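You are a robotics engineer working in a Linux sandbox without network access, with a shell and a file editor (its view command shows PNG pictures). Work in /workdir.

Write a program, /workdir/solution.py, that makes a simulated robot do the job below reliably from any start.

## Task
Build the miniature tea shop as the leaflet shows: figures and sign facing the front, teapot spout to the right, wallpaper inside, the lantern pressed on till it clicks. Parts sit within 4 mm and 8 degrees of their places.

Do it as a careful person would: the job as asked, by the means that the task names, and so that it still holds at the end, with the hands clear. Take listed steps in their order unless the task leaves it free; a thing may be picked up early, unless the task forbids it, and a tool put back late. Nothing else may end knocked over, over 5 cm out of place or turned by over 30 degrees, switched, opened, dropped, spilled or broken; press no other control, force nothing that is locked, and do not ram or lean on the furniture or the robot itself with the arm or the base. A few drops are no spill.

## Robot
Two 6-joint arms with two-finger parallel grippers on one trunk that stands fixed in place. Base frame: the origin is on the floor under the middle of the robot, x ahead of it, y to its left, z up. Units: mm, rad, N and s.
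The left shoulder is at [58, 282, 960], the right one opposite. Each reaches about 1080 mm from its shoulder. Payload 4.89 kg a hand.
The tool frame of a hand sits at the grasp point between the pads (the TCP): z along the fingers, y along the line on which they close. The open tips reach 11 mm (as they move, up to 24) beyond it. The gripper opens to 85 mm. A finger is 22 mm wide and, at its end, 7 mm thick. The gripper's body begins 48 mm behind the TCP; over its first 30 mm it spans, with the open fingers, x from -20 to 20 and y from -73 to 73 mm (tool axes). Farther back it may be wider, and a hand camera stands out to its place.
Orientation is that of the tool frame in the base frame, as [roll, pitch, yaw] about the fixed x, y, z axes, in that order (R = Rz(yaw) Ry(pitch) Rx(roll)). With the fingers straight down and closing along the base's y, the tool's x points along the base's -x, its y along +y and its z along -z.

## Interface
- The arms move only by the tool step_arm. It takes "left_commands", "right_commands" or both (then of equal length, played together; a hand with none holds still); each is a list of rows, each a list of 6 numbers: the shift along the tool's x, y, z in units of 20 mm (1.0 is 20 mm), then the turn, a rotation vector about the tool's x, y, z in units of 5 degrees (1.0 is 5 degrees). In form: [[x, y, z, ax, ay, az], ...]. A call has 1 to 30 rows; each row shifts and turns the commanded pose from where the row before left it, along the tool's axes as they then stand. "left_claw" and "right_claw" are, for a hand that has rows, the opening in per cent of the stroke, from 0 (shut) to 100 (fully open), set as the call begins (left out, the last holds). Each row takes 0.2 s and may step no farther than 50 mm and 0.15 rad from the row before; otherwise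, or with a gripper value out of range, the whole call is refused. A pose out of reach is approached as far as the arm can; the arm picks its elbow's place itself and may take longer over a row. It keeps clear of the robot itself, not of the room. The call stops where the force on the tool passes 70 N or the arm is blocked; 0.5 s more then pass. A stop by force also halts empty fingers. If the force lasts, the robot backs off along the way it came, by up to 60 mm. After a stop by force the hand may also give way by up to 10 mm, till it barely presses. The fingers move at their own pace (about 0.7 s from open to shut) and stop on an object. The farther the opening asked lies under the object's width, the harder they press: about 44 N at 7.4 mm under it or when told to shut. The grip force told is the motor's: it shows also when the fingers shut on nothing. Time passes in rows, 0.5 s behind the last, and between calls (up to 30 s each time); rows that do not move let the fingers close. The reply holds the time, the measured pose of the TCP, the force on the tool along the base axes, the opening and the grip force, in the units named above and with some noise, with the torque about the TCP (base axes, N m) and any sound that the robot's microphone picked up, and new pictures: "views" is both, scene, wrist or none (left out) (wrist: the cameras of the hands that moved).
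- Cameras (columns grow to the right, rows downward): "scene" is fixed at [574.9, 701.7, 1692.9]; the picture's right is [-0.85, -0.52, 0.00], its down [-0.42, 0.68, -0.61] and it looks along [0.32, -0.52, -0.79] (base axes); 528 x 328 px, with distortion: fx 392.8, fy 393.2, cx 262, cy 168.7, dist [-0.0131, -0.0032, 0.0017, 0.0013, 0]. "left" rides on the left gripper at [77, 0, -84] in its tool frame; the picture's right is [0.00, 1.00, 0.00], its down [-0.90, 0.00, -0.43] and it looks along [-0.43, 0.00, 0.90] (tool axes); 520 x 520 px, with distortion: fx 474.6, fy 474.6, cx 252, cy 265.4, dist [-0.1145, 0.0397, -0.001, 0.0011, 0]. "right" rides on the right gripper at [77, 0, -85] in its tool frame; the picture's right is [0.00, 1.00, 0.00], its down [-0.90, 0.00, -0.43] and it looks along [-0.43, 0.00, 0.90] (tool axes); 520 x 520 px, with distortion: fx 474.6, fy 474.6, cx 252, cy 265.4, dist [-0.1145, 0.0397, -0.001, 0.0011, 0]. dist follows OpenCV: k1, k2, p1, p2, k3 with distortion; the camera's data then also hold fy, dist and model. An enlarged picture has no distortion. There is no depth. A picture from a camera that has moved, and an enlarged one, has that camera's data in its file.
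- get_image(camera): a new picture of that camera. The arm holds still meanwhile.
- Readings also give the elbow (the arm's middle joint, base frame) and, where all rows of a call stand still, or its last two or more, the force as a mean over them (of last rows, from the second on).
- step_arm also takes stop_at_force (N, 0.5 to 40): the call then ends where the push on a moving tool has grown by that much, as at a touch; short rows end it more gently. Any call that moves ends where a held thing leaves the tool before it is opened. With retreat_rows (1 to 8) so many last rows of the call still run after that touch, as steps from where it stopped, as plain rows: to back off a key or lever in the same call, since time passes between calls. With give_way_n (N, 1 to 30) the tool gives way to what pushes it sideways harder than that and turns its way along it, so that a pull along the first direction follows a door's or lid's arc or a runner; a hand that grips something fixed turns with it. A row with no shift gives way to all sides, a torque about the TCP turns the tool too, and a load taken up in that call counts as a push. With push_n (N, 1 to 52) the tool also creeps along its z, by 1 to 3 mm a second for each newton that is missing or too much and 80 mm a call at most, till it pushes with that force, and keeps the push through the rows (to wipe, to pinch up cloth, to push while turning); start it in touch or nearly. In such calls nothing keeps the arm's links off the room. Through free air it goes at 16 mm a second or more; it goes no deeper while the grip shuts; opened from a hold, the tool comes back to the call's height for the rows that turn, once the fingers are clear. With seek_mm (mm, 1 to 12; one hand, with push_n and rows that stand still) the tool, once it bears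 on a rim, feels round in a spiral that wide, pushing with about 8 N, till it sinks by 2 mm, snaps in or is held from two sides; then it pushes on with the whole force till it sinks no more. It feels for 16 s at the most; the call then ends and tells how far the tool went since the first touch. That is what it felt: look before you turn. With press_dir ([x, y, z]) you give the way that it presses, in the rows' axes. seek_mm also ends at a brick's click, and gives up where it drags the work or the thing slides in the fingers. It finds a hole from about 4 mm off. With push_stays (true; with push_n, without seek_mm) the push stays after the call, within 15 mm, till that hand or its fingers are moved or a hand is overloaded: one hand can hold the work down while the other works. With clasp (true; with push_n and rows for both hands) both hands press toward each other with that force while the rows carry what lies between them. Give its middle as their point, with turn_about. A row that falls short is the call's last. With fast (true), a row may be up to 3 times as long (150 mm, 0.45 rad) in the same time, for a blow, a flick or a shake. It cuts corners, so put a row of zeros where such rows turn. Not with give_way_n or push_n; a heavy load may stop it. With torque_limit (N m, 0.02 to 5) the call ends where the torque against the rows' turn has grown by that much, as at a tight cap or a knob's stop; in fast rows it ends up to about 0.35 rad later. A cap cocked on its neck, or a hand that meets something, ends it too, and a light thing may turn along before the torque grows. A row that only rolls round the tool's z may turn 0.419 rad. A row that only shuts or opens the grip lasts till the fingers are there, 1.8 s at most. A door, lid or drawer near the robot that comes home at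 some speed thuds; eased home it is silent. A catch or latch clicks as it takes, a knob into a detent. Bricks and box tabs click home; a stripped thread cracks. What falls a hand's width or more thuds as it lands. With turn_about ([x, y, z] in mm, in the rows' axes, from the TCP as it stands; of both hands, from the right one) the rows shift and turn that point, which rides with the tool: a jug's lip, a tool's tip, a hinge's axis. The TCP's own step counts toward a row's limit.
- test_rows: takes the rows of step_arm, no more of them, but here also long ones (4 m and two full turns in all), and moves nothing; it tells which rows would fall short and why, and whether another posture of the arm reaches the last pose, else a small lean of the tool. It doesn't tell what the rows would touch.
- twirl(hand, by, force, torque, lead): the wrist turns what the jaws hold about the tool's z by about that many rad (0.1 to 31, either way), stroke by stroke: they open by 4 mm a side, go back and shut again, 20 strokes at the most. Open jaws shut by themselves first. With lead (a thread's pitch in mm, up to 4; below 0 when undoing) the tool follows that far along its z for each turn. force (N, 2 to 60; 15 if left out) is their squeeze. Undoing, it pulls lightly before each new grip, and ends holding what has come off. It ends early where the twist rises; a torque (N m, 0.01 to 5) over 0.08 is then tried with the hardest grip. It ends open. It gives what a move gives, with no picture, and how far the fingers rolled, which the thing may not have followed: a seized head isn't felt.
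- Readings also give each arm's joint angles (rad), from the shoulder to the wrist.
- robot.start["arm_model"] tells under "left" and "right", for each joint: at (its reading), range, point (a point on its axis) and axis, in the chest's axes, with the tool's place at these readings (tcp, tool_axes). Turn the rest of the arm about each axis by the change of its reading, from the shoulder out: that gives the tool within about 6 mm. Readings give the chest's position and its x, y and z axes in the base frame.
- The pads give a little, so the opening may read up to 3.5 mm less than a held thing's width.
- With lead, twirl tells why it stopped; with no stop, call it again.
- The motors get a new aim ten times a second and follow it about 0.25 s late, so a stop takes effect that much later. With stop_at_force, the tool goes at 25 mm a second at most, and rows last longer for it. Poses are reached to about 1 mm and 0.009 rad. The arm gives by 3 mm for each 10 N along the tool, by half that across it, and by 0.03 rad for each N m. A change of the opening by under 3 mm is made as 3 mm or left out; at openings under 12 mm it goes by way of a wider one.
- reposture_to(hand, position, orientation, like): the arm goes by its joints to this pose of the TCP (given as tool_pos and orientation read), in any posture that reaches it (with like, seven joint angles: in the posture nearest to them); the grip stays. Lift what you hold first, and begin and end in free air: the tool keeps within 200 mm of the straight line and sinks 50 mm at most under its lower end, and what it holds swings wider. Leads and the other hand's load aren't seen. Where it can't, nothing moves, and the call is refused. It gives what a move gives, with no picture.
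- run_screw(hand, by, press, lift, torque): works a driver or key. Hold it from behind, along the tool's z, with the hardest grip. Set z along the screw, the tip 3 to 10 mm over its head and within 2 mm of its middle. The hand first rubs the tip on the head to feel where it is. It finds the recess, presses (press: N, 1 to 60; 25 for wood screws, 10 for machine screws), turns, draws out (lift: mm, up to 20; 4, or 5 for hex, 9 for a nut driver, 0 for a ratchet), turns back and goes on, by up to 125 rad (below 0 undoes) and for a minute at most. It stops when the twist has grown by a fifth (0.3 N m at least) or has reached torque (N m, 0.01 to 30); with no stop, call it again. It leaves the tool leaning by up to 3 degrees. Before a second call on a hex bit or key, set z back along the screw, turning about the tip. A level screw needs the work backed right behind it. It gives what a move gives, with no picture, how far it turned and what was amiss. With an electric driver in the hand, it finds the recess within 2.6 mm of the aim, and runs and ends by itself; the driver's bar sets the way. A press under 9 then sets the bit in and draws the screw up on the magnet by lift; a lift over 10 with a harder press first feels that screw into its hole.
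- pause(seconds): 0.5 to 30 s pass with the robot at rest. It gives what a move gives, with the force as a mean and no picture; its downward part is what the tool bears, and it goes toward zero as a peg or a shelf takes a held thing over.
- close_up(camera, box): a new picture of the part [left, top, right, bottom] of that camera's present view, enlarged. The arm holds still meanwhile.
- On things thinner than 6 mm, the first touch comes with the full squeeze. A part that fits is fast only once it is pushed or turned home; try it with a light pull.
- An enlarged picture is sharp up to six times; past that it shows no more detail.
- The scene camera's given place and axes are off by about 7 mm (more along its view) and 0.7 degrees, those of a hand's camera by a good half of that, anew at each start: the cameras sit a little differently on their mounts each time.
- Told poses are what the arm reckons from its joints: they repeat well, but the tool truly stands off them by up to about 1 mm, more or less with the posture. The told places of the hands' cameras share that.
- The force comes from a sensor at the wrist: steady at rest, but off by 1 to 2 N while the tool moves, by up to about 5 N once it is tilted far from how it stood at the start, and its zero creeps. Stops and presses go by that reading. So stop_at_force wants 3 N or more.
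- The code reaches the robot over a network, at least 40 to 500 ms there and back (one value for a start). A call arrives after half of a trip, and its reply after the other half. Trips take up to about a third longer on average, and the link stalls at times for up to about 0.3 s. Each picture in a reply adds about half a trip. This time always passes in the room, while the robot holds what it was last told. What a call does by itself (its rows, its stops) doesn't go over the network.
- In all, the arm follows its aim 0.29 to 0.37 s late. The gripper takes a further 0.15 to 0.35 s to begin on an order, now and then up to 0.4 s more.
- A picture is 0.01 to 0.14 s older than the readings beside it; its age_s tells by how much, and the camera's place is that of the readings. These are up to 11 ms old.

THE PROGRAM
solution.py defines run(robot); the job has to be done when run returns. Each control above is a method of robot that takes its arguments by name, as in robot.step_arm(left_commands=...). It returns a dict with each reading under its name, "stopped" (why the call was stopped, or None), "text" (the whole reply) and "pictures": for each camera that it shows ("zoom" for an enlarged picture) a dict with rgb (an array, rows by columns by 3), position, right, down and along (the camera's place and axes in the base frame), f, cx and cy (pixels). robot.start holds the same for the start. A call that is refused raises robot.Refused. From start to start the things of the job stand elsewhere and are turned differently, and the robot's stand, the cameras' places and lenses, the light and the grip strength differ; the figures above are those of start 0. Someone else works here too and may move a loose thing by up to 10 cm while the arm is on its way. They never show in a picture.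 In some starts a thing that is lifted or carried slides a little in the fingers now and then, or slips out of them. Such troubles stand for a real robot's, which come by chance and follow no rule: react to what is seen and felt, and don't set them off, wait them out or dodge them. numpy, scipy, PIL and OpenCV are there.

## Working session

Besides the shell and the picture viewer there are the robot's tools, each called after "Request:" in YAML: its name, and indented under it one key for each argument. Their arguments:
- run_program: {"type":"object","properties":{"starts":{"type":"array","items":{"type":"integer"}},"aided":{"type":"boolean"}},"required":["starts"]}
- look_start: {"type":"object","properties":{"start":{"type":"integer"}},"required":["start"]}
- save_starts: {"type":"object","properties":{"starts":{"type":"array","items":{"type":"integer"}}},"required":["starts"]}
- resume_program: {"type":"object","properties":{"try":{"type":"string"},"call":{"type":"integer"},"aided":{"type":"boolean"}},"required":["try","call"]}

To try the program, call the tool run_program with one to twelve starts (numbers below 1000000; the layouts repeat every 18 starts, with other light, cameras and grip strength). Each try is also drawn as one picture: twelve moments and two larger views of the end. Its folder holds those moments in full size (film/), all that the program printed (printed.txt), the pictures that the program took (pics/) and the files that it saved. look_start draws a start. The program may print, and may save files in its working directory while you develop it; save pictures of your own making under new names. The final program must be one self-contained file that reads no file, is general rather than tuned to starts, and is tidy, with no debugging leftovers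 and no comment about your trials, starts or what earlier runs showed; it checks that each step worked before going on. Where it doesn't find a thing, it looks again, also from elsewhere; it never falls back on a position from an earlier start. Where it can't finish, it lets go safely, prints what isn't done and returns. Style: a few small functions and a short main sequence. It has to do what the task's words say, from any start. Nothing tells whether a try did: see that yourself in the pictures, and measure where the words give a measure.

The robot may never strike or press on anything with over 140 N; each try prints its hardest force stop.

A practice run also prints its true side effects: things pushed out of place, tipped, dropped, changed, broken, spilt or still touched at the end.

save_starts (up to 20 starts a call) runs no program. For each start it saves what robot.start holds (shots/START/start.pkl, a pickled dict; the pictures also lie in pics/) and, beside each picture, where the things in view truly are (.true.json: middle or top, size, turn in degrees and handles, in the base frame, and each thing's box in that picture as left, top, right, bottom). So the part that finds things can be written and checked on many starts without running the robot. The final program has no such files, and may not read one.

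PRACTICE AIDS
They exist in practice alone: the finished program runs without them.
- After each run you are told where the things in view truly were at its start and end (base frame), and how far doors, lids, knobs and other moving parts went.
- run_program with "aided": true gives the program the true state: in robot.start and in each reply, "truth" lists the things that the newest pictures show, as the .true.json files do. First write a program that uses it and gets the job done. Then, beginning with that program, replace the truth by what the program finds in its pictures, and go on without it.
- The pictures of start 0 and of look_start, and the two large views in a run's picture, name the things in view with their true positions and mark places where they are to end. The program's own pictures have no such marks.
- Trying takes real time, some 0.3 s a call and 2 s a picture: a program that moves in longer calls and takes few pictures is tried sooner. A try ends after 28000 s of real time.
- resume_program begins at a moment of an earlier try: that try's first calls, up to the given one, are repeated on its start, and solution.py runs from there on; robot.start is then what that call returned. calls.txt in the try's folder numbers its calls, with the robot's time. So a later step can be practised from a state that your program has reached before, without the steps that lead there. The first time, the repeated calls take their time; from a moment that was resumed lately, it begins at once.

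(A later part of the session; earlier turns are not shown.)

```bash
cd /workdir; cat src/00_head.py src/10_models.py
```

```text
"""Builds the miniature tea shop in the leaflet's order.

Every thing is a small model of coloured convex pieces, fitted to the edges in the hand cameras' pictures.
A planner picks the hand and the grip for each part from the arms' reach and the room around the fingers.
Units are mm and degrees; a place is a 4 x 4 matrix; a thing's front is its -y side.
"""
from contextlib import suppress
from dataclasses import dataclass, replace
from functools import lru_cache
from itertools import permutations, product

import cv2
import numpy as np
from scipy.ndimage import gaussian_filter1d
from scipy.optimize import least_squares
from scipy.spatial import ConvexHull
from scipy.spatial.transform import Rotation

TABLE = 740.0
BATCH = 50  # how many poses are judged at a time


class Trouble(Exception):
    """A step did not work."""


class Blocked(Trouble):
    """An arm stopped short without touching anything, as it does when the other arm is in its way."""


# ---------------------------------------------------------------- geometry

def place(x=0.0, y=0.0, z=0.0, yaw=0.0, pitch=0.0, roll=0.0):
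    (ca, cb, cc), (sa, sb, sc) = (f(np.radians([yaw, pitch, roll])) for f in (np.cos, np.sin))
    return np.array([[ca * cb, ca * sb * sc - sa * cc, ca * sb * cc + sa * sc, x],
                     [sa * cb, sa * sb * sc + ca * cc, sa * sb * cc - ca * sc, y],
                     [-sb, cb * sc, cb * cc, z], [0, 0, 0, 1]])


def twist(six):
    """The place given by a shift and a rotation vector."""
    matrix = np.eye(4)
    matrix[:3, :3] = Rotation.from_rotvec(six[3:], degrees=True).as_matrix()
    matrix[:3, 3] = six[:3]
    return matrix


def untwist(matrix):
    return np.r_[matrix[:3, 3], Rotation.from_matrix(matrix[:3, :3]).as_rotvec(degrees=True)]


def inv(matrix):
    return np.linalg.inv(matrix)


def apply(matrix, points):
    return np.asarray(points) @ matrix[:3, :3].T + matrix[:3, 3]


def raised(matrix, height):
    return place(z=height) @ matrix


def backed(tool, height):
    """A tool's place drawn back as steeply as it can go along its pads."""
    return place(*height * ((0, 0, 1) - tool[2, 1] * tool[:3, 1])) @ tool


def yaw_of(matrix):
    return np.degrees(np.arctan2(matrix[1, 0], matrix[0, 0]))


def upright(matrix, z):
    return place(*matrix[:2, 3], z, yaw_of(matrix))


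def lean_of(matrix):
    return np.degrees(np.arccos(np.clip(matrix[2, 2], -1, 1)))


def wrap(angle, period=360):
    return (angle + period / 2) % period - period / 2


def batches(poses):
    return np.array_split(poses, len(poses) // BATCH + 1)


# ---------------------------------------------------------------- models of the things

COLOURS = dict(  # as they show where the table shows as given
    table=(110, 92, 78), white=(235, 234, 224), grey=(208, 204, 186), dim=(105, 98, 88), wood=(182, 153, 120),
    oak=(160, 130, 98), peg=(130, 97, 66), dark=(62, 48, 36), red=(160, 58, 56), maroon=(92, 35, 31),
    clay=(174, 103, 69), rust=(105, 64, 44), green=(78, 125, 76), leaf=(62, 99, 55), purple=(107, 81, 129),
    orange=(184, 108, 47), teal=(78, 138, 137), sky=(116, 160, 177), blue=(72, 94, 101), shelf=(42, 58, 61),
    yellow=(190, 165, 60), gold=(115, 82, 32), black=(50, 48, 47), pink=(140, 108, 112), cream=(214, 203, 178),
    beige=(135, 128, 108), cocoa=(80, 58, 48), mint=(130, 152, 125), panel=(90, 70, 48), rose=(134, 88, 98),
    chalk=(150, 146, 138))


@dataclass
class Piece:
    """A convex body, or with a normal a flat patch on the body listed before it; vague if only its colour counts."""
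    colour: str
    points: np.ndarray
    normal: tuple = None
    vague: bool = False
    light: float = 0.0


def ring(radius, z, x=0.0, y=0.0, count=32):
    angles = np.arange(count) * 2 * np.pi / count
    return np.c_[x + radius * np.cos(angles), y + radius * np.sin(angles), np.full(count, z)]


def lathe(colour, *profile, x=0.0, y=0.0, top=None):
    """A turned body from (radius, height) pairs; top is the colour of its level top, if that shows."""
    body = [Piece(colour, np.vstack([ring(r, z, x, y) for r, z in profile]))]
    return body + ([Piece(top, ring(*profile[-1], x, y), (0, 0, 1))] if top else [])


def ball(colour, x, y, z, *radii):
    """A ball with one radius, or with one along each axis."""
    count = 32 if radii[0] > 10 else 12
    unit = np.vstack([ring(np.cos(a), np.sin(a), count=count) for a in np.radians(np.arange(-82.5, 90, 15))])
    return [Piece(colour, unit * radii + (x, y, z))]


def patch(colour, xs, ys, zs, normal, vague=False):
    return [Piece(colour, np.array(list(product(xs, ys, zs)), float), normal, vague)]


def block(colour, xs, ys, zs, top=None):
    return patch(colour, xs, ys, zs, None) + (patch(top, xs, ys, zs[1:], (0, 0, 1)) if top else [])


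def rod(colour, start, end, radius):
    return [Piece(colour, np.vstack([ball(colour, *p, radius)[0].points[::3] for p in (start, end)]))]


def peg(x, y, z, top, colour='peg'):
    return lathe(colour, (4, z), (4, top - 2.2), (2.5, top), x=x, y=y)


def tab(colour, x, y, half, z, top, bevel=1.5):
    return [Piece(colour, np.array([(x + i * (half - cut), y + j * (4 - cut), h) for i in (-1, 1) for j in (-1, 1)
                                    for cut, h in ((0, z), (0, top - 2.2), (bevel, top))]))]


def figure(colour):
    pieces = lathe(colour, (13, 0), (14.6, 5), (15.3, 9), (12.5, 18), (9, 25)) + ball('beige', 0, -13, 13.5, 7, 4, 9)
    for side in (-1, 1):
        pieces += rod(colour, (side * 11.3, -2.3, 20), (side * 15.5, -5, 12.4), 3.4)
    return pieces


def round_head(colour):
    return (ball(colour, 0, 0, 38.4, 18.2, 18.2, 16.3) + ball('white', 0, -17.6, 34.8, 3.8, 1.5, 1.5)
            + ball('black', 0, -19.4, 36, 1.5) + ball('black', -7.3, -16.8, 42, 1.8))


def wall(paper, half):
    front = (0, -1, 0)
    return (block('beige', (-half, half), (-4, 4), (0, 126), 'cream')
            + patch('panel', (1 - half, half - 1), (-4,), (15, 49.5), front)
            + patch(paper, (1 - half, half - 1), (-4,), (49.5, 125.5), front))


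def floor_pieces():
    up = (0, 0, 1)
    pieces = block('dark', (-140, 140), (-95, 95), (-22, 0), 'wood')
    pieces += patch('white', (-118, 118), (-90, 74), (0,), up)
    xs, ys = np.linspace(-118, 118, 13), np.linspace(74, -90, 9)
    for i, j in product(range(12), range(8)):
        if (i + j) % 2 == 0:
            pieces += patch('grey', xs[i:i + 2], ys[j:j + 2], (0,), up)
    pieces += patch('dark', (-130.3, 130.3), (77.7, 86.3), (0,), up)
    for side in (-1, 1):
        pieces += patch('dark', (side * 121.7, side * 130.3), (7.7, 76.3), (0,), up)
    for x, y in ((-108, -60), (-62, -60), (-16, -60), (52, -64), (112, -64), (0, 52), (80, 54)):
        pieces += peg(x, y, 0, 9)
    return pieces + tab('peg', -78, 55, 12, 0, 9) + tab('peg', 0, 6, 20, 0, 9)


def rack_pieces():
    pieces = block('dark', (-140, 140), (-80, 80), (-22, 0), 'oak')
    for x, y, length, width in ((0, 60, 131, 4.5), (-70, 0, 35.2, 4.5), (70, 0, 35.2, 4.5), (0, -60, 31.2, 3)):
        pieces += patch('dark', (x - length, x + length), (y - width, y + width), (0,), (0, 0, 1))
    return pieces


def awning_pieces():
    up = (0, 0, 1)
    pieces = block('maroon', (-138, 138), (-26, 26), (0, 10), 'red')
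    for side in (-1, 1):
        for x in (38, 66, 94):
            pieces += patch('white', (side * x, side * (x + 14)), (-26.4, 26.4), (10.3,), up)
            for y in (-1, 1):
                pieces += patch('dim', (side * x, side * (x + 14)), (y * 26.4,), (0, 10.3), (0, y, 0))
        pieces += patch('dark', (side * 121, side * 131), (-11, 11), (10,), up)
    return pieces + patch('dark', (-30.4, 30.4), (-2.8, 2.8), (10,), up)


def dresser_pieces():
    pieces = block('blue', (-26, 26), (-12, 12), (0, 73), 'sky')
    for zs, cups in (((50, 70), ('gold', 'pink')), ((26, 48), ('rust', 'maroon'))):
        pieces += patch('shelf', (-23.5, 23.5), (-12,), zs, (0, -1, 0))
        for colour, xs in zip(cups, ((-18, -9), (9, 18))):
            pieces += patch(colour, xs, (-12,), (zs[1] - 13, zs[1]), (0, -1, 0), vague=True)
    return pieces


def counter_pieces():
    pieces = block('rose', (-55, 55), (-14, 14), (0, 28))
    for side, x in product((-1, 1), np.arange(-4, 5) * 11.45):
        pieces += patch('chalk', (x - 3.3, x + 3.3), (side * 14,), (5.5, 22.3), (0, side, 0))
    return pieces + block('panel', (-58, 58), (-16, 16), (28, 31), 'wood') + peg(-38, 0, 31, 40) + peg(38, 0, 31, 40)


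def frog_pieces():
    pieces = figure('green') + ball('green', 0, 0, 37.2, 18.9, 16.7, 11.1)
    for side in (-1, 1):
        pieces += (ball('green', side * 9.9, -4, 50.5, 6.2) + ball('white', side * 9.5, -9.4, 51.3, 3.8)
                   + ball('black', side * 9.5, -11.9, 51.8, 1.6) + ball('green', side * 10.3, -9.8, 2.5, 6, 5.8, 1.5))
    return pieces


MODELS = {
    'floor': floor_pieces(),
    'rack': rack_pieces(),
    'urn': lathe('gold', (15, 0), (15, 40), (11, 46), (2.5, 48)) + lathe('gold', (2.5, 48), (4, 54)),
    'cat': (figure('orange') + round_head('orange') + rod('teal', (4, -12.5, 22), (6.9, -16, 11), 2.4)
            + lathe('orange', (7.4, 48), (0.7, 60.6), x=-10.2) + lathe('orange', (7.4, 48), (0.7, 60.6), x=10.2)),
    'dresser': dresser_pieces(),
    'counter': counter_pieces(),
    'cake': (lathe('cocoa', (13, 0), (13, 7.5)) + lathe('beige', (13.1, 7.5), (13.1, 9)) +
             lathe('cocoa', (13, 9), (13, 17)) + lathe('beige', (13, 17), (13, 18.3), top='cream')
             + ball('red', 0, 0, 21, 3.4)),
    'teapot': (lathe('teal', (10.5, 0), (12, 11), (10.7, 17), (6, 21), (2, 22)) + lathe('teal', (2, 22), (3, 26))
               + rod('teal', (-11, 0, 16), (-17.3, 0, 15.5), 1.4) + rod('teal', (-17.5, 0, 15), (-17.5, 0, 7), 1.4)
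               + rod('teal', (-11, 0, 6), (-17.3, 0, 6.5), 1.4)
               + rod('teal', (11, 0, 8), (15.5, 0, 12.5), 1.7) + rod('teal', (15.5, 0, 12.5), (18, 0, 19.5), 1.7)),
    'stool': lathe('maroon', (13, 0), (13, 16.5), (12, 18), top='red') + peg(0, 0, 18, 27),
    'table': (lathe('dim', (14, 0), (14, 10), (6, 14)) + lathe('dim', (6, 14), (5, 28))
              + lathe('dim', (22, 28), (22, 36), top='white')),
    'rabbit': (figure('purple') + round_head('purple') + ball('black', 7.3, -16.8, 42, 1.8)
               + ball('purple', -7.2, 0, 60.2, 4.5, 4.5, 10.6) + ball('cocoa', 7.2, 0, 60.2, 4.5, 4.5, 10.6)),
    'frog': frog_pieces(),
    'lamp post': (lathe('black', (14, 0), (14, 10), (6, 15)) + lathe('black', (6, 15), (5.3, 63))
                  + lathe('black', (5.3, 63), (8.3, 66)) + peg(0, 0, 66, 75, 'black')),
    'plant pot': (lathe('rust', (12, 0), (14.3, 18)) + lathe('rust', (16, 18), (16, 22), top='clay')
                  + peg(0, 0, 22, 41, 'rust')),
    'lantern': (lathe('yellow', (9, 0), (13, 5), (14, 11), (12.7, 19), (8, 25))
                + lathe('black', (8, 25), (8, 28))),
    'bush': lathe('leaf', (14, 0), (17, 5), (17, 9), (16, 20), (9.5, 34), (3, 44)),
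    'long wall': wall('mint', 130) + patch('black', (-21, 21), (-4,), (82, 113), (0, -1, 0)),
    'short wall': (wall('pink', 34) + [Piece('cocoa', ring(20, 0)[:, [0, 2, 1]] + (0, -4, 87.5), (0, -1, 0)),
                                       Piece('sky', ring(17, 0)[:, [0, 2, 1]] + (0, -4, 87.5), (0, -1, 0))]
                   + tab('cream', 0, 0, 10, 126, 136, 2.2)),
    'awning': awning_pieces(),
    'sign': (block('cocoa', (-30, 30), (-2.5, 2.5), (0, 12))
             + block('cocoa', (-45, 45), (-2.5, 2.5), (12, 44), 'rust')
             + patch('teal', (-42.3, -17), (-2.5,), (14, 42.3), (0, -1, 0))
             + patch('dim', (-17, 42.3), (-2.5,), (14, 42.3), (0, -1, 0))),
}
MODELS['lamp'] = MODELS['lamp post'][:-1] + [replace(p, points=p.points + (0, 0, 66)) for p in MODELS['lantern']]

RACK_SLOT = 12.0  # how deep the walls and the sign stand in the rack
RACKED = [('long wall', 0, 60), ('short wall', -70, 0), ('short wall', 70, 0), ('sign', 0, -60)]
SUNK = {kind: [Piece(p.colour, np.maximum(p.points, (-np.inf, -np.inf, RACK_SLOT)), p.normal) for p in MODELS[kind]]
        for kind, _, _ in RACKED}
MODELS['full rack'] = MODELS['rack'] + [Piece(p.colour, p.points + (x, y, -RACK_SLOT), p.normal)
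                                        for kind, x, y in RACKED for p in SUNK[kind]]
FOOT = {'floor': -22, 'rack': -22, 'full rack': -22}  # where the origin is not at the foot
SYMMETRY = {kind: 0 for kind in MODELS}  # the least turn that leaves a thing as it was
SYMMETRY.update({kind: 360 for kind in ('floor', 'rack', 'full rack', 'cat', 'dresser', 'teapot', 'rabbit', 'frog',
                                        'long wall', 'short wall', 'sign')}, counter=180, awning=180)
TOPS = {  # what shows from above: colours, height, and radius or half length and half width
    'floor': (('white', 'grey', 'wood'), 22, 140, 95), 'rack': (('oak',), 22, 140, 80),
    'full rack': (('cream',), 136, 130, 4), 'long wall': (('cream',), 136, 130, 4),
    'short wall': (('cream',), 136, 34, 4), 'sign': (('rust',), 54, 45, 3),
    'awning': (('red', 'white'), 10, 138, 26), 'counter': (('wood',), 31, 58, 16), 'dresser': (('sky',), 73, 26, 12),
    'urn': (('gold', 'yellow'), 30, 16), 'cat': (('orange',), 36, 18), 'cake': (('cream',), 18, 13),
    'teapot': (('teal',), 12, 12), 'stool': (('red', 'maroon'), 16, 13), 'table': (('white',), 36, 22),
    'rabbit': (('purple',), 36, 18), 'frog': (('green',), 34, 18), 'lamp post': (('black',), 10, 14),
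    'plant pot': (('clay',), 22, 16), 'lantern': (('yellow', 'black'), 14, 14), 'bush': (('leaf',), 15, 17),
    'lamp': (('yellow', 'black'), 80, 14)}


@lru_cache(None)
def corners_of(kind):
    points = np.vstack([piece.points for piece in MODELS[kind]])
    return points[ConvexHull(points).vertices]


def middle_of(kind):
    return (corners_of(kind).min(0) + corners_of(kind).max(0)) / 2


def posed(kind, at):
    """A model's pieces as they are lit in that attitude: the more a flat face looks up, the brighter it is."""
    pieces, up = [], at[2, :3]
    for piece in MODELS[kind] if lean_of(at) > 30 else []:
        boxy = len(piece.points) == 8
        gain = max(up @ piece.normal, 0) - piece.normal[2] - 0.5 if piece.normal else -0.5 * boxy
        pieces.append(replace(piece, light=0.26 * gain))
        for normal in np.diag(np.sign(up))[np.abs(up) > 0.3] if boxy else []:
            face = piece.points[np.argsort(piece.points @ normal)[4:]]
            pieces.append(Piece(piece.colour, face, tuple(normal), light=0.26 * (up @ normal - 0.5)))
    return pieces or MODELS[kind]


@dataclass(eq=False)
class Thing:
    """local is its place in the room, or on the base that it stands in.

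    While that is not known it is None, and clue may tell at which place the thing was lost.
    """
    kind: str
    local: np.ndarray = None
    base: 'Thing' = None
    clue: np.ndarray = None

    @property
    def known(self):
        return self.local is not None and (not self.base or self.base.known)

    @property
    def at(self):
        return self.base.at @ self.local if self.base else self.local

    @at.setter
    def at(self, at):
        self.local = inv(self.base.at) @ at if self.base else at

    @property
    def pieces(self):
        if self.base and self.kind in SUNK:
            return SUNK[self.kind]
        return posed(self.kind, self.at) if self.known else MODELS[self.kind]

    @property
    def middle(self):
        return apply(self.at, middle_of(self.kind))

    @property
    def fallen(self):
        """Whether it is known to be anywhere but in a base or upright on the table."""
        standing = (0, 0, 1, TABLE - FOOT.get(self.kind, 0))
        return self.known and not self.base and not np.allclose(self.at[2], standing, atol=0.01)

    def lose(self, clue=None):
        self.local, self.base, self.clue = None, None, clue
```

```bash
cd /workdir; sed -n 1,450p src/50_shop.py
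```

```text
# ---------------------------------------------------------------- the job

@dataclass(eq=False)
class Step:
    """A part and its seat on the floor or the awning.

    engage is how far it slides on; rise, how high it comes in; berth, how far in front of the seat it comes down.
    """
    kind: str
    seat: np.ndarray
    engage: float = 9.0
    rise: float = HOVER
    berth: float = 0.0
    on: str = 'floor'


FURNISHINGS = [
    Step('urn', place(80, 54)), Step('cat', place(0, 52)), Step('dresser', place(-78, 55)),
    Step('counter', place(0, 6)), Step('cake', place(38, 6, 31)), Step('teapot', place(-38, 6, 31)),
    Step('stool', place(-108, -60)), Step('table', place(-62, -60)), Step('stool', place(-16, -60)),
    Step('frog', place(-108, -60, 18)), Step('rabbit', place(-16, -60, 18)),
    Step('plant pot', place(52, -64)), Step('lamp post', place(112, -64)),
    Step('bush', place(52, -64, 31)), Step('lantern', place(112, -64, 67))]
LAMP = Step('lamp', place(112, -64))  # the post, once the lantern has clicked onto it
WALLS = [Step('long wall', place(0, 82, -14), 14, 100, -8), Step('short wall', place(-126, 42, -14, 90), 14, 100, 20),
         Step('short wall', place(126, 42, -14, -90), 14, 100, 20)]
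AWNING, SIGN = Step('awning', place(0, 42, 112), 10, 40), Step('sign', place(0, 0, -2), 12, 40, on='awning')
STEPS = FURNISHINGS + [LAMP] + WALLS + [AWNING, SIGN]
SURVEY = {'right': ((860, -390, 540, 155, -25), (860, -130, 540, 175, -25), (950, -200, 480, 10, 12)),
          'left': ((860, 450, 540, -150, -25), (860, 170, 540, -170, -25), (960, 380, 520, 0, 20))}
TRIES = 10
PROBES = (0, 0, 1.5, -1.5, 0, 3, -3)  # where a seat is tried, across the thing
DROPS = (0, 5, 10, 15)  # how far a thing may have slid down between the pads
ROLLING = ('cat', 'frog', 'rabbit', 'teapot')  # what has a front and may roll between the pads


@dataclass
class Load:
    """A thing in a hand: its place in the tool's frame, and where a free fit to the hand's picture puts it."""
    thing: Thing
    held: np.ndarray
    seen: np.ndarray


class Workshop:
    def __init__(self, robot):
        self.right, self.left = self.arms = Arm(robot, 'right'), Arm(robot, 'left')
        self.floor, self.rack = Thing('floor'), Thing('rack')
        self.things = ([self.floor, self.rack] + [Thing(step.kind) for step in FURNISHINGS + [AWNING]]
                       + [Thing(kind, place(x, y, -RACK_SLOT), self.rack) for kind, x, y in RACKED])
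        self.fitted, self.table = {}, None

    def others(self, *but):
        return [thing for thing in self.things if thing.known and thing not in but]

    def loose(self, *kinds):
        """The parts that are not yet in the shop, of these kinds or of all."""
        parts = [thing for thing in self.things[2:] if thing not in self.fitted.values()]
        return [thing for thing in parts if thing.kind in kinds or not kinds]

    def undone(self, steps):
        return [step for step in steps if step not in self.fitted and self.loose(step.kind)]

    def support(self, step):
        return next(thing for thing in self.things if thing.kind == step.on)

    # ---- moving about

    def travel(self, arm, goal, load=None, opening=None):
        """Goes up, across everything on the table, and down."""
        points, carried = hand_points(round(arm.opening if opening is None else opening)), load and load.thing
        if load:
            points = np.vstack([points, apply(load.held, cage(carried.kind))])
        level = max(arm.aim[2, 3], goal[2, 3])
        ends = [raised(pose, level - pose[2, 3]) for pose in (arm.aim, goal)]
        dip = Terrain(self.others(carried), wary=True).depths(arm.path(ends, 8), points, arm)[-1].max()
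        up, over = (raised(pose, max(0, dip + (25 if load else 15))) for pose in ends)
        end = over if load else goal
        stopped = arm.follow(arm.path([arm.aim, up, up, over, over, end], 35), opening=opening)
        if not stopped and arm.distance(end) < 100 and arm.distance(goal) > 5:
            stopped = arm.go(goal, step=10, stop_at_force=7)
        if stopped:
            raise Trouble(f'the {arm.name} hand was stopped on its way ({stopped})')
        if arm.distance(goal) > 10:
            raise Blocked(f'the {arm.name} hand did not get through')

    def park(self, arm):
        pose = hand_pose(480, 540 * arm.side, 1080, 0, 0)
        if arm.distance(pose) > 20:
            self.travel(arm, pose)

    def partner(self, arm):
        return self.left if arm is self.right else self.right

    def nearest_arm(self, point):
        return min(self.arms, key=lambda arm: np.linalg.norm(arm.base - point[:2]))

    # ---- looking

    def sights(self, views, thing):
        return sights_of(views, self.others(thing))

    def views_of(self, arm, target, distance, yaws, count, tilt=0, aside=False):
        """Up to count pictures of a point, with the hand near the first of the yaws that the arm can manage.

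        With aside the other hand stays over the point, and this one has to keep its tilt.
        """
        if not aside:
            self.park(self.partner(arm))
        terrain = Terrain(self.others())
        tilts = sorted(TILTS + (50, 58), key=lambda other: abs(other - tilt))[:3 if aside else None]
        poses = [viewpoint(arm, target, distance, near([yaw * arm.side], 20), tilts, terrain) for yaw in yaws]
        views = []
        for pose in sorted([pose for pose in poses if pose is not None][:count], key=lambda p: arm.coordinates(p)[3]):
            with suppress(Blocked):
                self.travel(arm, pose, opening=STROKE)
                views.append(arm.look())
        if aside:
            self.park(arm)
        return views

    def overview(self, arm):
        self.park(self.partner(arm))
        views = []
        for x, y, distance, yaw, tilt in SURVEY[arm.name]:
            self.travel(arm, hand_pose(x, y, TABLE, yaw, tilt) @ place(*-(CAMERA + distance * SIGHT)), opening=STROKE)
            views.append(arm.look())
        learn_cast(arm.eye, views[:2])
        return views

    def seek(self, things, views):
        """Finds those of the things whose places are not known, from closer by if the views do not show them."""
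        for spot in [None] * 2 + [(x, y, TABLE) for y in (-380, -130, 120, 400) for x in (730, 950)]:
            missing = [thing for thing in things if not thing.known and not thing.base]
            if spot and missing:
                views = self.views_of(self.nearest_arm(spot), spot, 380, (0, -150, -60, 60), 2)
            full = Thing('full rack')
            if self.rack in missing and len(self.loose(*SUNK)) == len(RACKED):
                missing[missing.index(self.rack)] = full
            detect(views, missing, self.others())
            self.rack.local = full.local if full.known else self.rack.local
        missing = [thing.kind for thing in things if not thing.known]
        if missing:
            raise Trouble(f'not found: {", ".join(missing)}')

    def survey(self):
        """Finds the floor, checks both cameras on it, and then finds all else."""
        self.right.eye, self.left.eye = Eye(), Eye()
        views = self.overview(self.right) + self.overview(self.left)
        self.floor.local = spot_floor(views)
        self.seek([self.floor], views)
        for arm in (self.left, self.right):
            far = self.views_of(arm, self.floor.at[:3, 3], 330, (20, -70, -165, 90, -115), 3)
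            self.floor.at = learn_mount(arm.eye, far, self.floor.at, (-15, -5, 5, 15))
            close = self.views_of(arm, self.floor.at[:3, 3], 190, (0, -90, -170, 80, -45, -130), 4)
            self.floor.at = learn_mount(arm.eye, far + close, self.floor.at)
            views += far
        self.seek(self.things, views)
        for thing in self.loose(*SUNK):
            thing.at = fit_any_way_round(self.sights(views, thing), thing, thing.at).at
        self.table = outline_of(*map(footprint, self.things))
        for arm in self.arms:
            arm.swing = max(arm.swing, (self.table[:, 1] * arm.side).max() + 225)

    def take_stock(self):
        """Looks the table over and finds whatever is no longer where it was."""
        views = self.overview(self.right) + self.overview(self.left)
        if self.floor.known:  # its chequer fits in more than one place
            places = [self.floor.at] + candidates(sights_of(views, []), 'floor', 3)
            found = fit_any_way_round(self.sights(views, self.floor), self.floor, *places)
            self.floor.local = found.at if found.merit > PLAUSIBLE else None
        for thing in [self.rack] + self.loose():
            if thing.fallen:
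                thing.lose(thing.at)
            elif thing.known and thing.base is self.rack:
                self.find_lean(thing, views)
            elif thing.known and not thing.base and not self.refit(thing, views):
                thing.lose()
        self.seek([self.floor, self.rack], views)
        dropped = [thing for thing in self.loose() if thing.clue is not None]
        for thing in dropped:
            self.hunt(thing)
        detect(views, [thing for thing in self.loose() if not thing.known and thing not in dropped], self.others())
        for thing in self.loose():
            if not thing.known:
                guesses = candidates(self.sights(views, thing), thing.kind, 2)
                thing.lose(fit_fallen(views, thing.kind, self.others(), self.area, *guesses).at)
                self.hunt(thing)
        self.seek(self.things, views)

    def find_lean(self, thing, views):
        """A knock or a jolt may leave a thing leaning in its slot of the rack."""
        leans = [thing.at] + [upright(thing.at, thing.at[2, 3]) @ place(roll=roll) for roll in (-6, 0, 6)]
        thing.at = best_of(fit_upright(self.sights(views, thing), thing, at, 0.1) for at in leans).at

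    def check_shop(self):
        """Makes sure that the fitted parts still sit; one that does so vouches for those under it."""
        middle, knocked = apply(self.floor.at, (0, 0, 40)), []
        sound = [thing for thing in self.loose('awning') if thing.base]
        views = self.views_of(self.nearest_arm(middle), middle, 380, (0, -120, 120, -180, -60, 60), 4)
        views = self.anchored(views, self.floor, self.floor.at, self.others(self.floor))
        if len(views) < 2:
            raise Trouble('the shop does not show well enough to check it')
        for step, thing in sorted(self.fitted.items(), key=lambda entry: -entry[1].at[2, 3]):
            at, share, _ = fit(self.sights(views, thing), thing.pieces, thing.at, leeway(thing.kind))
            if share > 0.22 and sits(thing.kind, at, thing.at, 4, 6.5):
                sound.append(thing)
            elif not any(distance_to(footprint(a), b.middle) < 0 for other in sound
                         for a, b in permutations([other, thing])):
                knocked.append(self.fitted.pop(step))
        for thing in knocked:
            thing.lose(thing.at)
        if knocked:
            raise Trouble(f'out of place: {", ".join(thing.kind for thing in knocked)}')

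    def review(self):
        """Finds everything anew, sets right what has fallen or been moved, and checks what has been built."""
        self.fitted = {step: thing for step, thing in self.fitted.items() if thing.base}
        self.take_stock()
        self.stand_up()
        if self.loose():
            self.fetch_floor()
        if self.fitted:
            self.check_shop()

    @property
    def area(self):
        return np.c_[self.table.min(0) - 40, self.table.max(0) + 40]

    def homes(self, kind):
        """The places in the shop and in the rack that are made for a kind of thing."""
        seats = [(self.support(step), step.seat) for step in STEPS if step.kind == kind]
        seats += [(self.rack, place(x, y, -RACK_SLOT)) for racked, x, y in RACKED if racked == kind]
        return [base.at @ seat for base, seat in seats if base.known]

    def hunt(self, thing):
        """Looks round its clue for a thing that may have fallen over, first widely and then from close by."""
        at, views = thing.clue, []
        thing.lose()
        for distance, scope, top, least in ((360, 160, 70, PLAUSIBLE), (viewing_distance(thing.kind), 60, 170, TRACED)):
            spot = apply(at, middle_of(thing.kind)).clip(*np.vstack([self.area, (TABLE, TABLE + top)]).T)
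            views += self.views_of(self.nearest_arm(spot), spot, distance, (0, -120, 120, -180, -60, 60), 4)
            area = np.add.outer(spot[:2], (-scope, scope)).clip(self.area[:, :1], self.area[:, 1:])
            found = views and fit_fallen(views, thing.kind, self.others(), area, at, *self.homes(thing.kind))
            if not found or found.merit < least:
                return
            at = found.at
        thing.at = at
        self.lodge(thing)

    def lodge(self, thing):
        """Notes whether a thing that was found stands on the table, in the rack or at the level of its seat."""
        at, thin = thing.at, thing.kind in SUNK
        levels = [(self.support(step), step.seat[2, 3], 5 if thin else 8) for step in STEPS if step.kind == thing.kind]
        for base, level, lean in levels + [(self.rack, -RACK_SLOT, 25)] * thin + [(None, TABLE, 8)]:
            if base and not (base.known and distance_to(footprint(base), at[:2, 3]) < 0):
                continue
            local = inv(base.at) @ at if base else at
            if lean_of(local) < lean and abs(local[2, 3] - level) < 3:
                askew = base is self.rack and lean_of(local) > 2
                thing.local, thing.base = local if askew else upright(local, level), base

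    def refit(self, thing, views):
        """Corrects a thing's place by the views. Tells whether it is there."""
        found = fit_upright(self.sights(views, thing), thing, thing.at, 4)
        if found.merit > PLAUSIBLE:
            thing.at = found.at
        return found.merit > PLAUSIBLE

    def study(self, thing):
        """Looks at a thing from several sides to tell just where it is and which way it faces."""
        middle, distance = apply(thing.at, corners_of(thing.kind).mean(0)), viewing_distance(thing.kind)
        tilt = 20 if thing.kind == 'dresser' else 0  # its shelves do not show from above
        views = self.views_of(self.nearest_arm(middle), middle, distance, (0, -120, 120, -180, -60, 60), 3, tilt)
        if thing.base and views:
            self.refit(thing.base, views)
            views = self.anchored(views, thing.base, thing.base.at, self.others(thing.base))
        sights = self.sights(views, thing)
        found = views and fit_any_way_round(sights, thing, thing.at)
        if not found or found.merit < PLAUSIBLE:
            thing.lose(thing.at if thing.base else None)
            raise Trouble(f'the {thing.kind} is not where it should be')
        thing.at = fit(sights, thing.pieces, found.at, (2, 2, 3, 0.7, 2, 2))[0] if thing.base else found.at
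        for part in self.loose():
            if part.base is thing is self.rack:
                self.find_lean(part, views)
                self.refit(part, views)

    def orient(self, thing):
        """Makes sure which way a part faces, where that matters."""
        if SYMMETRY[thing.kind] and thing.base is not self.rack:
            self.study(thing)

    def locate(self, view, support, others):
        """The place at which the floor, the rack or the awning shows in a view, or None."""
        at, share, _ = fit(sights_of([view], others), support.pieces, support.at, (3, 3, 1, 0.15, 0.15, 1))
        return at if share > 0.45 else None

    def anchored(self, views, support, at, others):
        """Those views that show the support, with their cameras shifted so that it shows at the given place."""
        result = []
        for view in views:
            shown = self.locate(view, support, others)
            if shown is not None:
                view.told = at @ inv(shown) @ view.told
                result.append(view)
        return result

    # ---- taking and putting

    def still_there(self, thing, view):
        """Corrects a thing's place by a view from above. The sign shows only edge-on; its base may vouch for it."""
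        planned = thing.at
        shows = self.refit(thing, [view]) or thing.kind == 'sign' and thing.base and self.refit(thing.base, [view])
        return shows and np.linalg.norm((thing.at - planned)[:2, 3]) < 6

    def seize(self, thing, plan):
        """Closes the fingers on a thing where it stands."""
        arm, planned = plan.arm, thing.at
        self.park(self.partner(arm))
        self.travel(arm, plan.away(planned @ plan.grip, HOVER), opening=plan.width + 12)
        there = self.still_there(thing, arm.look())
        if thing.fallen and not there:  # it may lie hidden from here
            thing.at = planned
        elif not there:
            if thing.base:
                thing.lose(thing.at)
            raise Trouble(f'the {thing.kind} is not where it was')
        pose = thing.at @ plan.grip
        arm.go(plan.away(pose, 35))
        arm.tare = arm.reading('force')[2]
        if arm.go(pose, step=5, stop_at_force=6):
            thing.lose(thing.at)
            raise Trouble(f'something is in the way to the {thing.kind}')
        arm.settle(pose)
        if thing.kind == 'counter' and plan.width == BY_A_PEG.width:  # it is so short that the tips feel for its foot
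            arm.lift(-8, step=1, stop_at_force=4)
        arm.grip(0)
        if not holds(plan):
            thing.lose(thing.at)
            self.let_go(plan)
            raise Trouble(f'the fingers did not close on the {thing.kind}')

    def in_hand(self, views, tool, thing, held, drops=DROPS):
        """Fits a thing that may have slid between the pads. Returns its place in the tool's frame."""
        sights = sights_of(views, self.others(thing), behind=True)
        pieces, pivot = posed(thing.kind, tool @ held), upright(tool, tool[2, 3])
        freedom, fits = (3, 0.4, 3, 0.15, 3, 4 if thing.kind in ROLLING else 0.25), []
        for drop, way in product(drops, {(0, 0, -1), tuple(tool[:3, 2].round(1))}):
            at, share, _ = fit(sights, pieces, place(*np.multiply(drop, way)) @ tool @ held, freedom, pivot)
            fits.append((share * colour_share(sights, pieces, at) - 0.08 * (drop > 0), at))
        return inv(tool) @ max(fits, key=lambda entry: entry[0])[1]

    def take(self, thing, plan):
        """Lifts a seized thing, and notes how it sits in the fingers."""
        arm, view = plan.arm, plan.arm.look()
        squared = twist(untwist(inv(arm.tool) @ thing.at @ plan.grip) * (1, 0, 1, 0, 1, 0)) @ inv(plan.grip)
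        sights = sights_of([view], self.others(thing), behind=True)
        freedom = np.array([1.5, 1.5, 0, 0, 0, 4 * (SYMMETRY[thing.kind] > 0)]) * (not thing.fallen)
        held = inv(arm.tool) @ fit(sights, thing.pieces, arm.tool @ squared, freedom)[0]
        load = Load(thing, held, self.in_hand([view], arm.tool, thing, held, (0,)))
        pull_free(arm, load)
        if arm.lift(HOVER - 16, step=15) or not holds(plan):
            raise Trouble(f'the {thing.kind} slipped out of the fingers')
        return load

    def inspect(self, arm, load, support, from_aside):
        """Checks on the load, which may have slid, and on what it is to stand on. Returns the latter's place."""
        view, thing = arm.look(), load.thing
        carried = Thing(thing.kind, arm.tool @ load.held)
        around = self.others(support, thing) + [carried]
        at = self.locate(view, support, around)
        if at is None and support is self.rack:  # the load may hide its few edges
            at = support.at
        if at is None:
            raise Trouble(f'the {support.kind} is not where it was')
        support.at = upright(at, support.at[2, 3])
        if thing.kind not in SUNK or arm.opening > 12:  # else the hand's own camera sees it only edge-on
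            seen = self.in_hand([view], arm.tool, thing, load.seen)
            if not sits(thing.kind, seen, load.seen, 1.8, 3):
                load.held, load.seen = seen @ inv(load.seen) @ load.held, seen
        if from_aside or thing.kind in SUNK:
            other, middle = self.partner(arm), apply(carried.at, corners_of(thing.kind).mean(0) / 2)
            yaws = sorted((-45, -10, -80), key=lambda yaw: -abs(wrap(yaw * other.side - yaw_of(arm.tool), 180)))
            views = self.anchored(self.views_of(other, middle, 400, yaws, 2, 35, aside=True), support, at, around)
            load.held = self.in_hand(views, arm.tool, thing, load.held) if views else load.held
        return at

    def lower(self, arm, load, goal, engage):
        """Slides the load onto its seat, feeling for it if need be. Tells whether it got there."""
        pose = goal @ inv(load.held)
        if not arm.go(raised(pose, engage + 3), step=10, stop_at_force=7):
            arm.settle(raised(pose, engage + 3), apply(load.held, foot_of(load.thing.kind)))
            arm.go(raised(pose, -12), step=1.5, stop_at_force=6)
        if engage and arm.tool[2, 3] - pose[2, 3] > 3:
            arm.press(10, seek_mm=4)
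        return arm.tool[2, 3] - pose[2, 3] < (4.5 if engage else 20)

    def let_go(self, plan):
        arm = plan.arm
        arm.grip(plan.width + 8)
        arm.go(plan.away(arm.aim, 20), step=7)
        arm.go(plan.away(arm.aim, HOVER - 20))

    def deliver(self, load, plan, goal, support=None, engage=0.0, berth=0.0):
        """Brings the load to the goal, which lies on the table or on a support."""
        arm, seat = plan.arm, support and inv(support.at) @ goal
        hover = support.at @ place(y=-berth) @ seat if support else goal
        self.travel(arm, raised(hover @ inv(load.held), engage + 24), load)
        for again, shift in enumerate(PROBES):
            if support:
                goal = self.inspect(arm, load, support, again) @ place(*shift * seat[:3, 1] * (1, 1, 0)) @ seat
            arrived = holds(plan) and self.lower(arm, load, goal, engage)
            if not holds(plan):
                raise Trouble(f'the {load.thing.kind} slipped out of the fingers')
            if arrived:
                return
            arm.lift((goal @ inv(load.held) - arm.aim)[2, 3] + engage + 25, step=4)
        raise Trouble(f'the {load.thing.kind} does not go into its place')

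    def put_back(self, load, plan):
        """Returns a load to where it was taken from; failing that, sets it down under the hand."""
        thing, arm = load.thing, plan.arm
        try:
            self.deliver(load, plan, thing.at, thing.base, RACK_SLOT if thing.base else 0)
        except Trouble:
            if still_holds(plan):
                arm.lift(-3 * HOVER, step=5, stop_at_force=5)
        thing.lose(arm.tool @ load.held)
        self.let_go(plan)

    def trace(self, thing, arm):
        """Finds out just how a thing lies that the arm has left."""
        with suppress(Blocked):
            self.travel(arm, raised(arm.aim, 100))
        thing.lose(thing.at)
        self.hunt(thing)
        if not thing.known:
            raise Trouble(f'the {thing.kind} is not where it was put')

    def confirm(self, thing, arm):
        """Makes sure that a thing stands where it was put: at a glance if it is round, else from several sides."""
        meant = thing.local
        if lean_of(meant) > 45 or thing.base is self.rack:
            return self.trace(thing, arm)
        if SYMMETRY[thing.kind] or not (self.refit(thing, [arm.look()]) and sits(thing.kind, thing.local, meant)):
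            thing.local = meant
            self.study(thing)
        if thing.base:
            if not sits(thing.kind, thing.local, meant):
```

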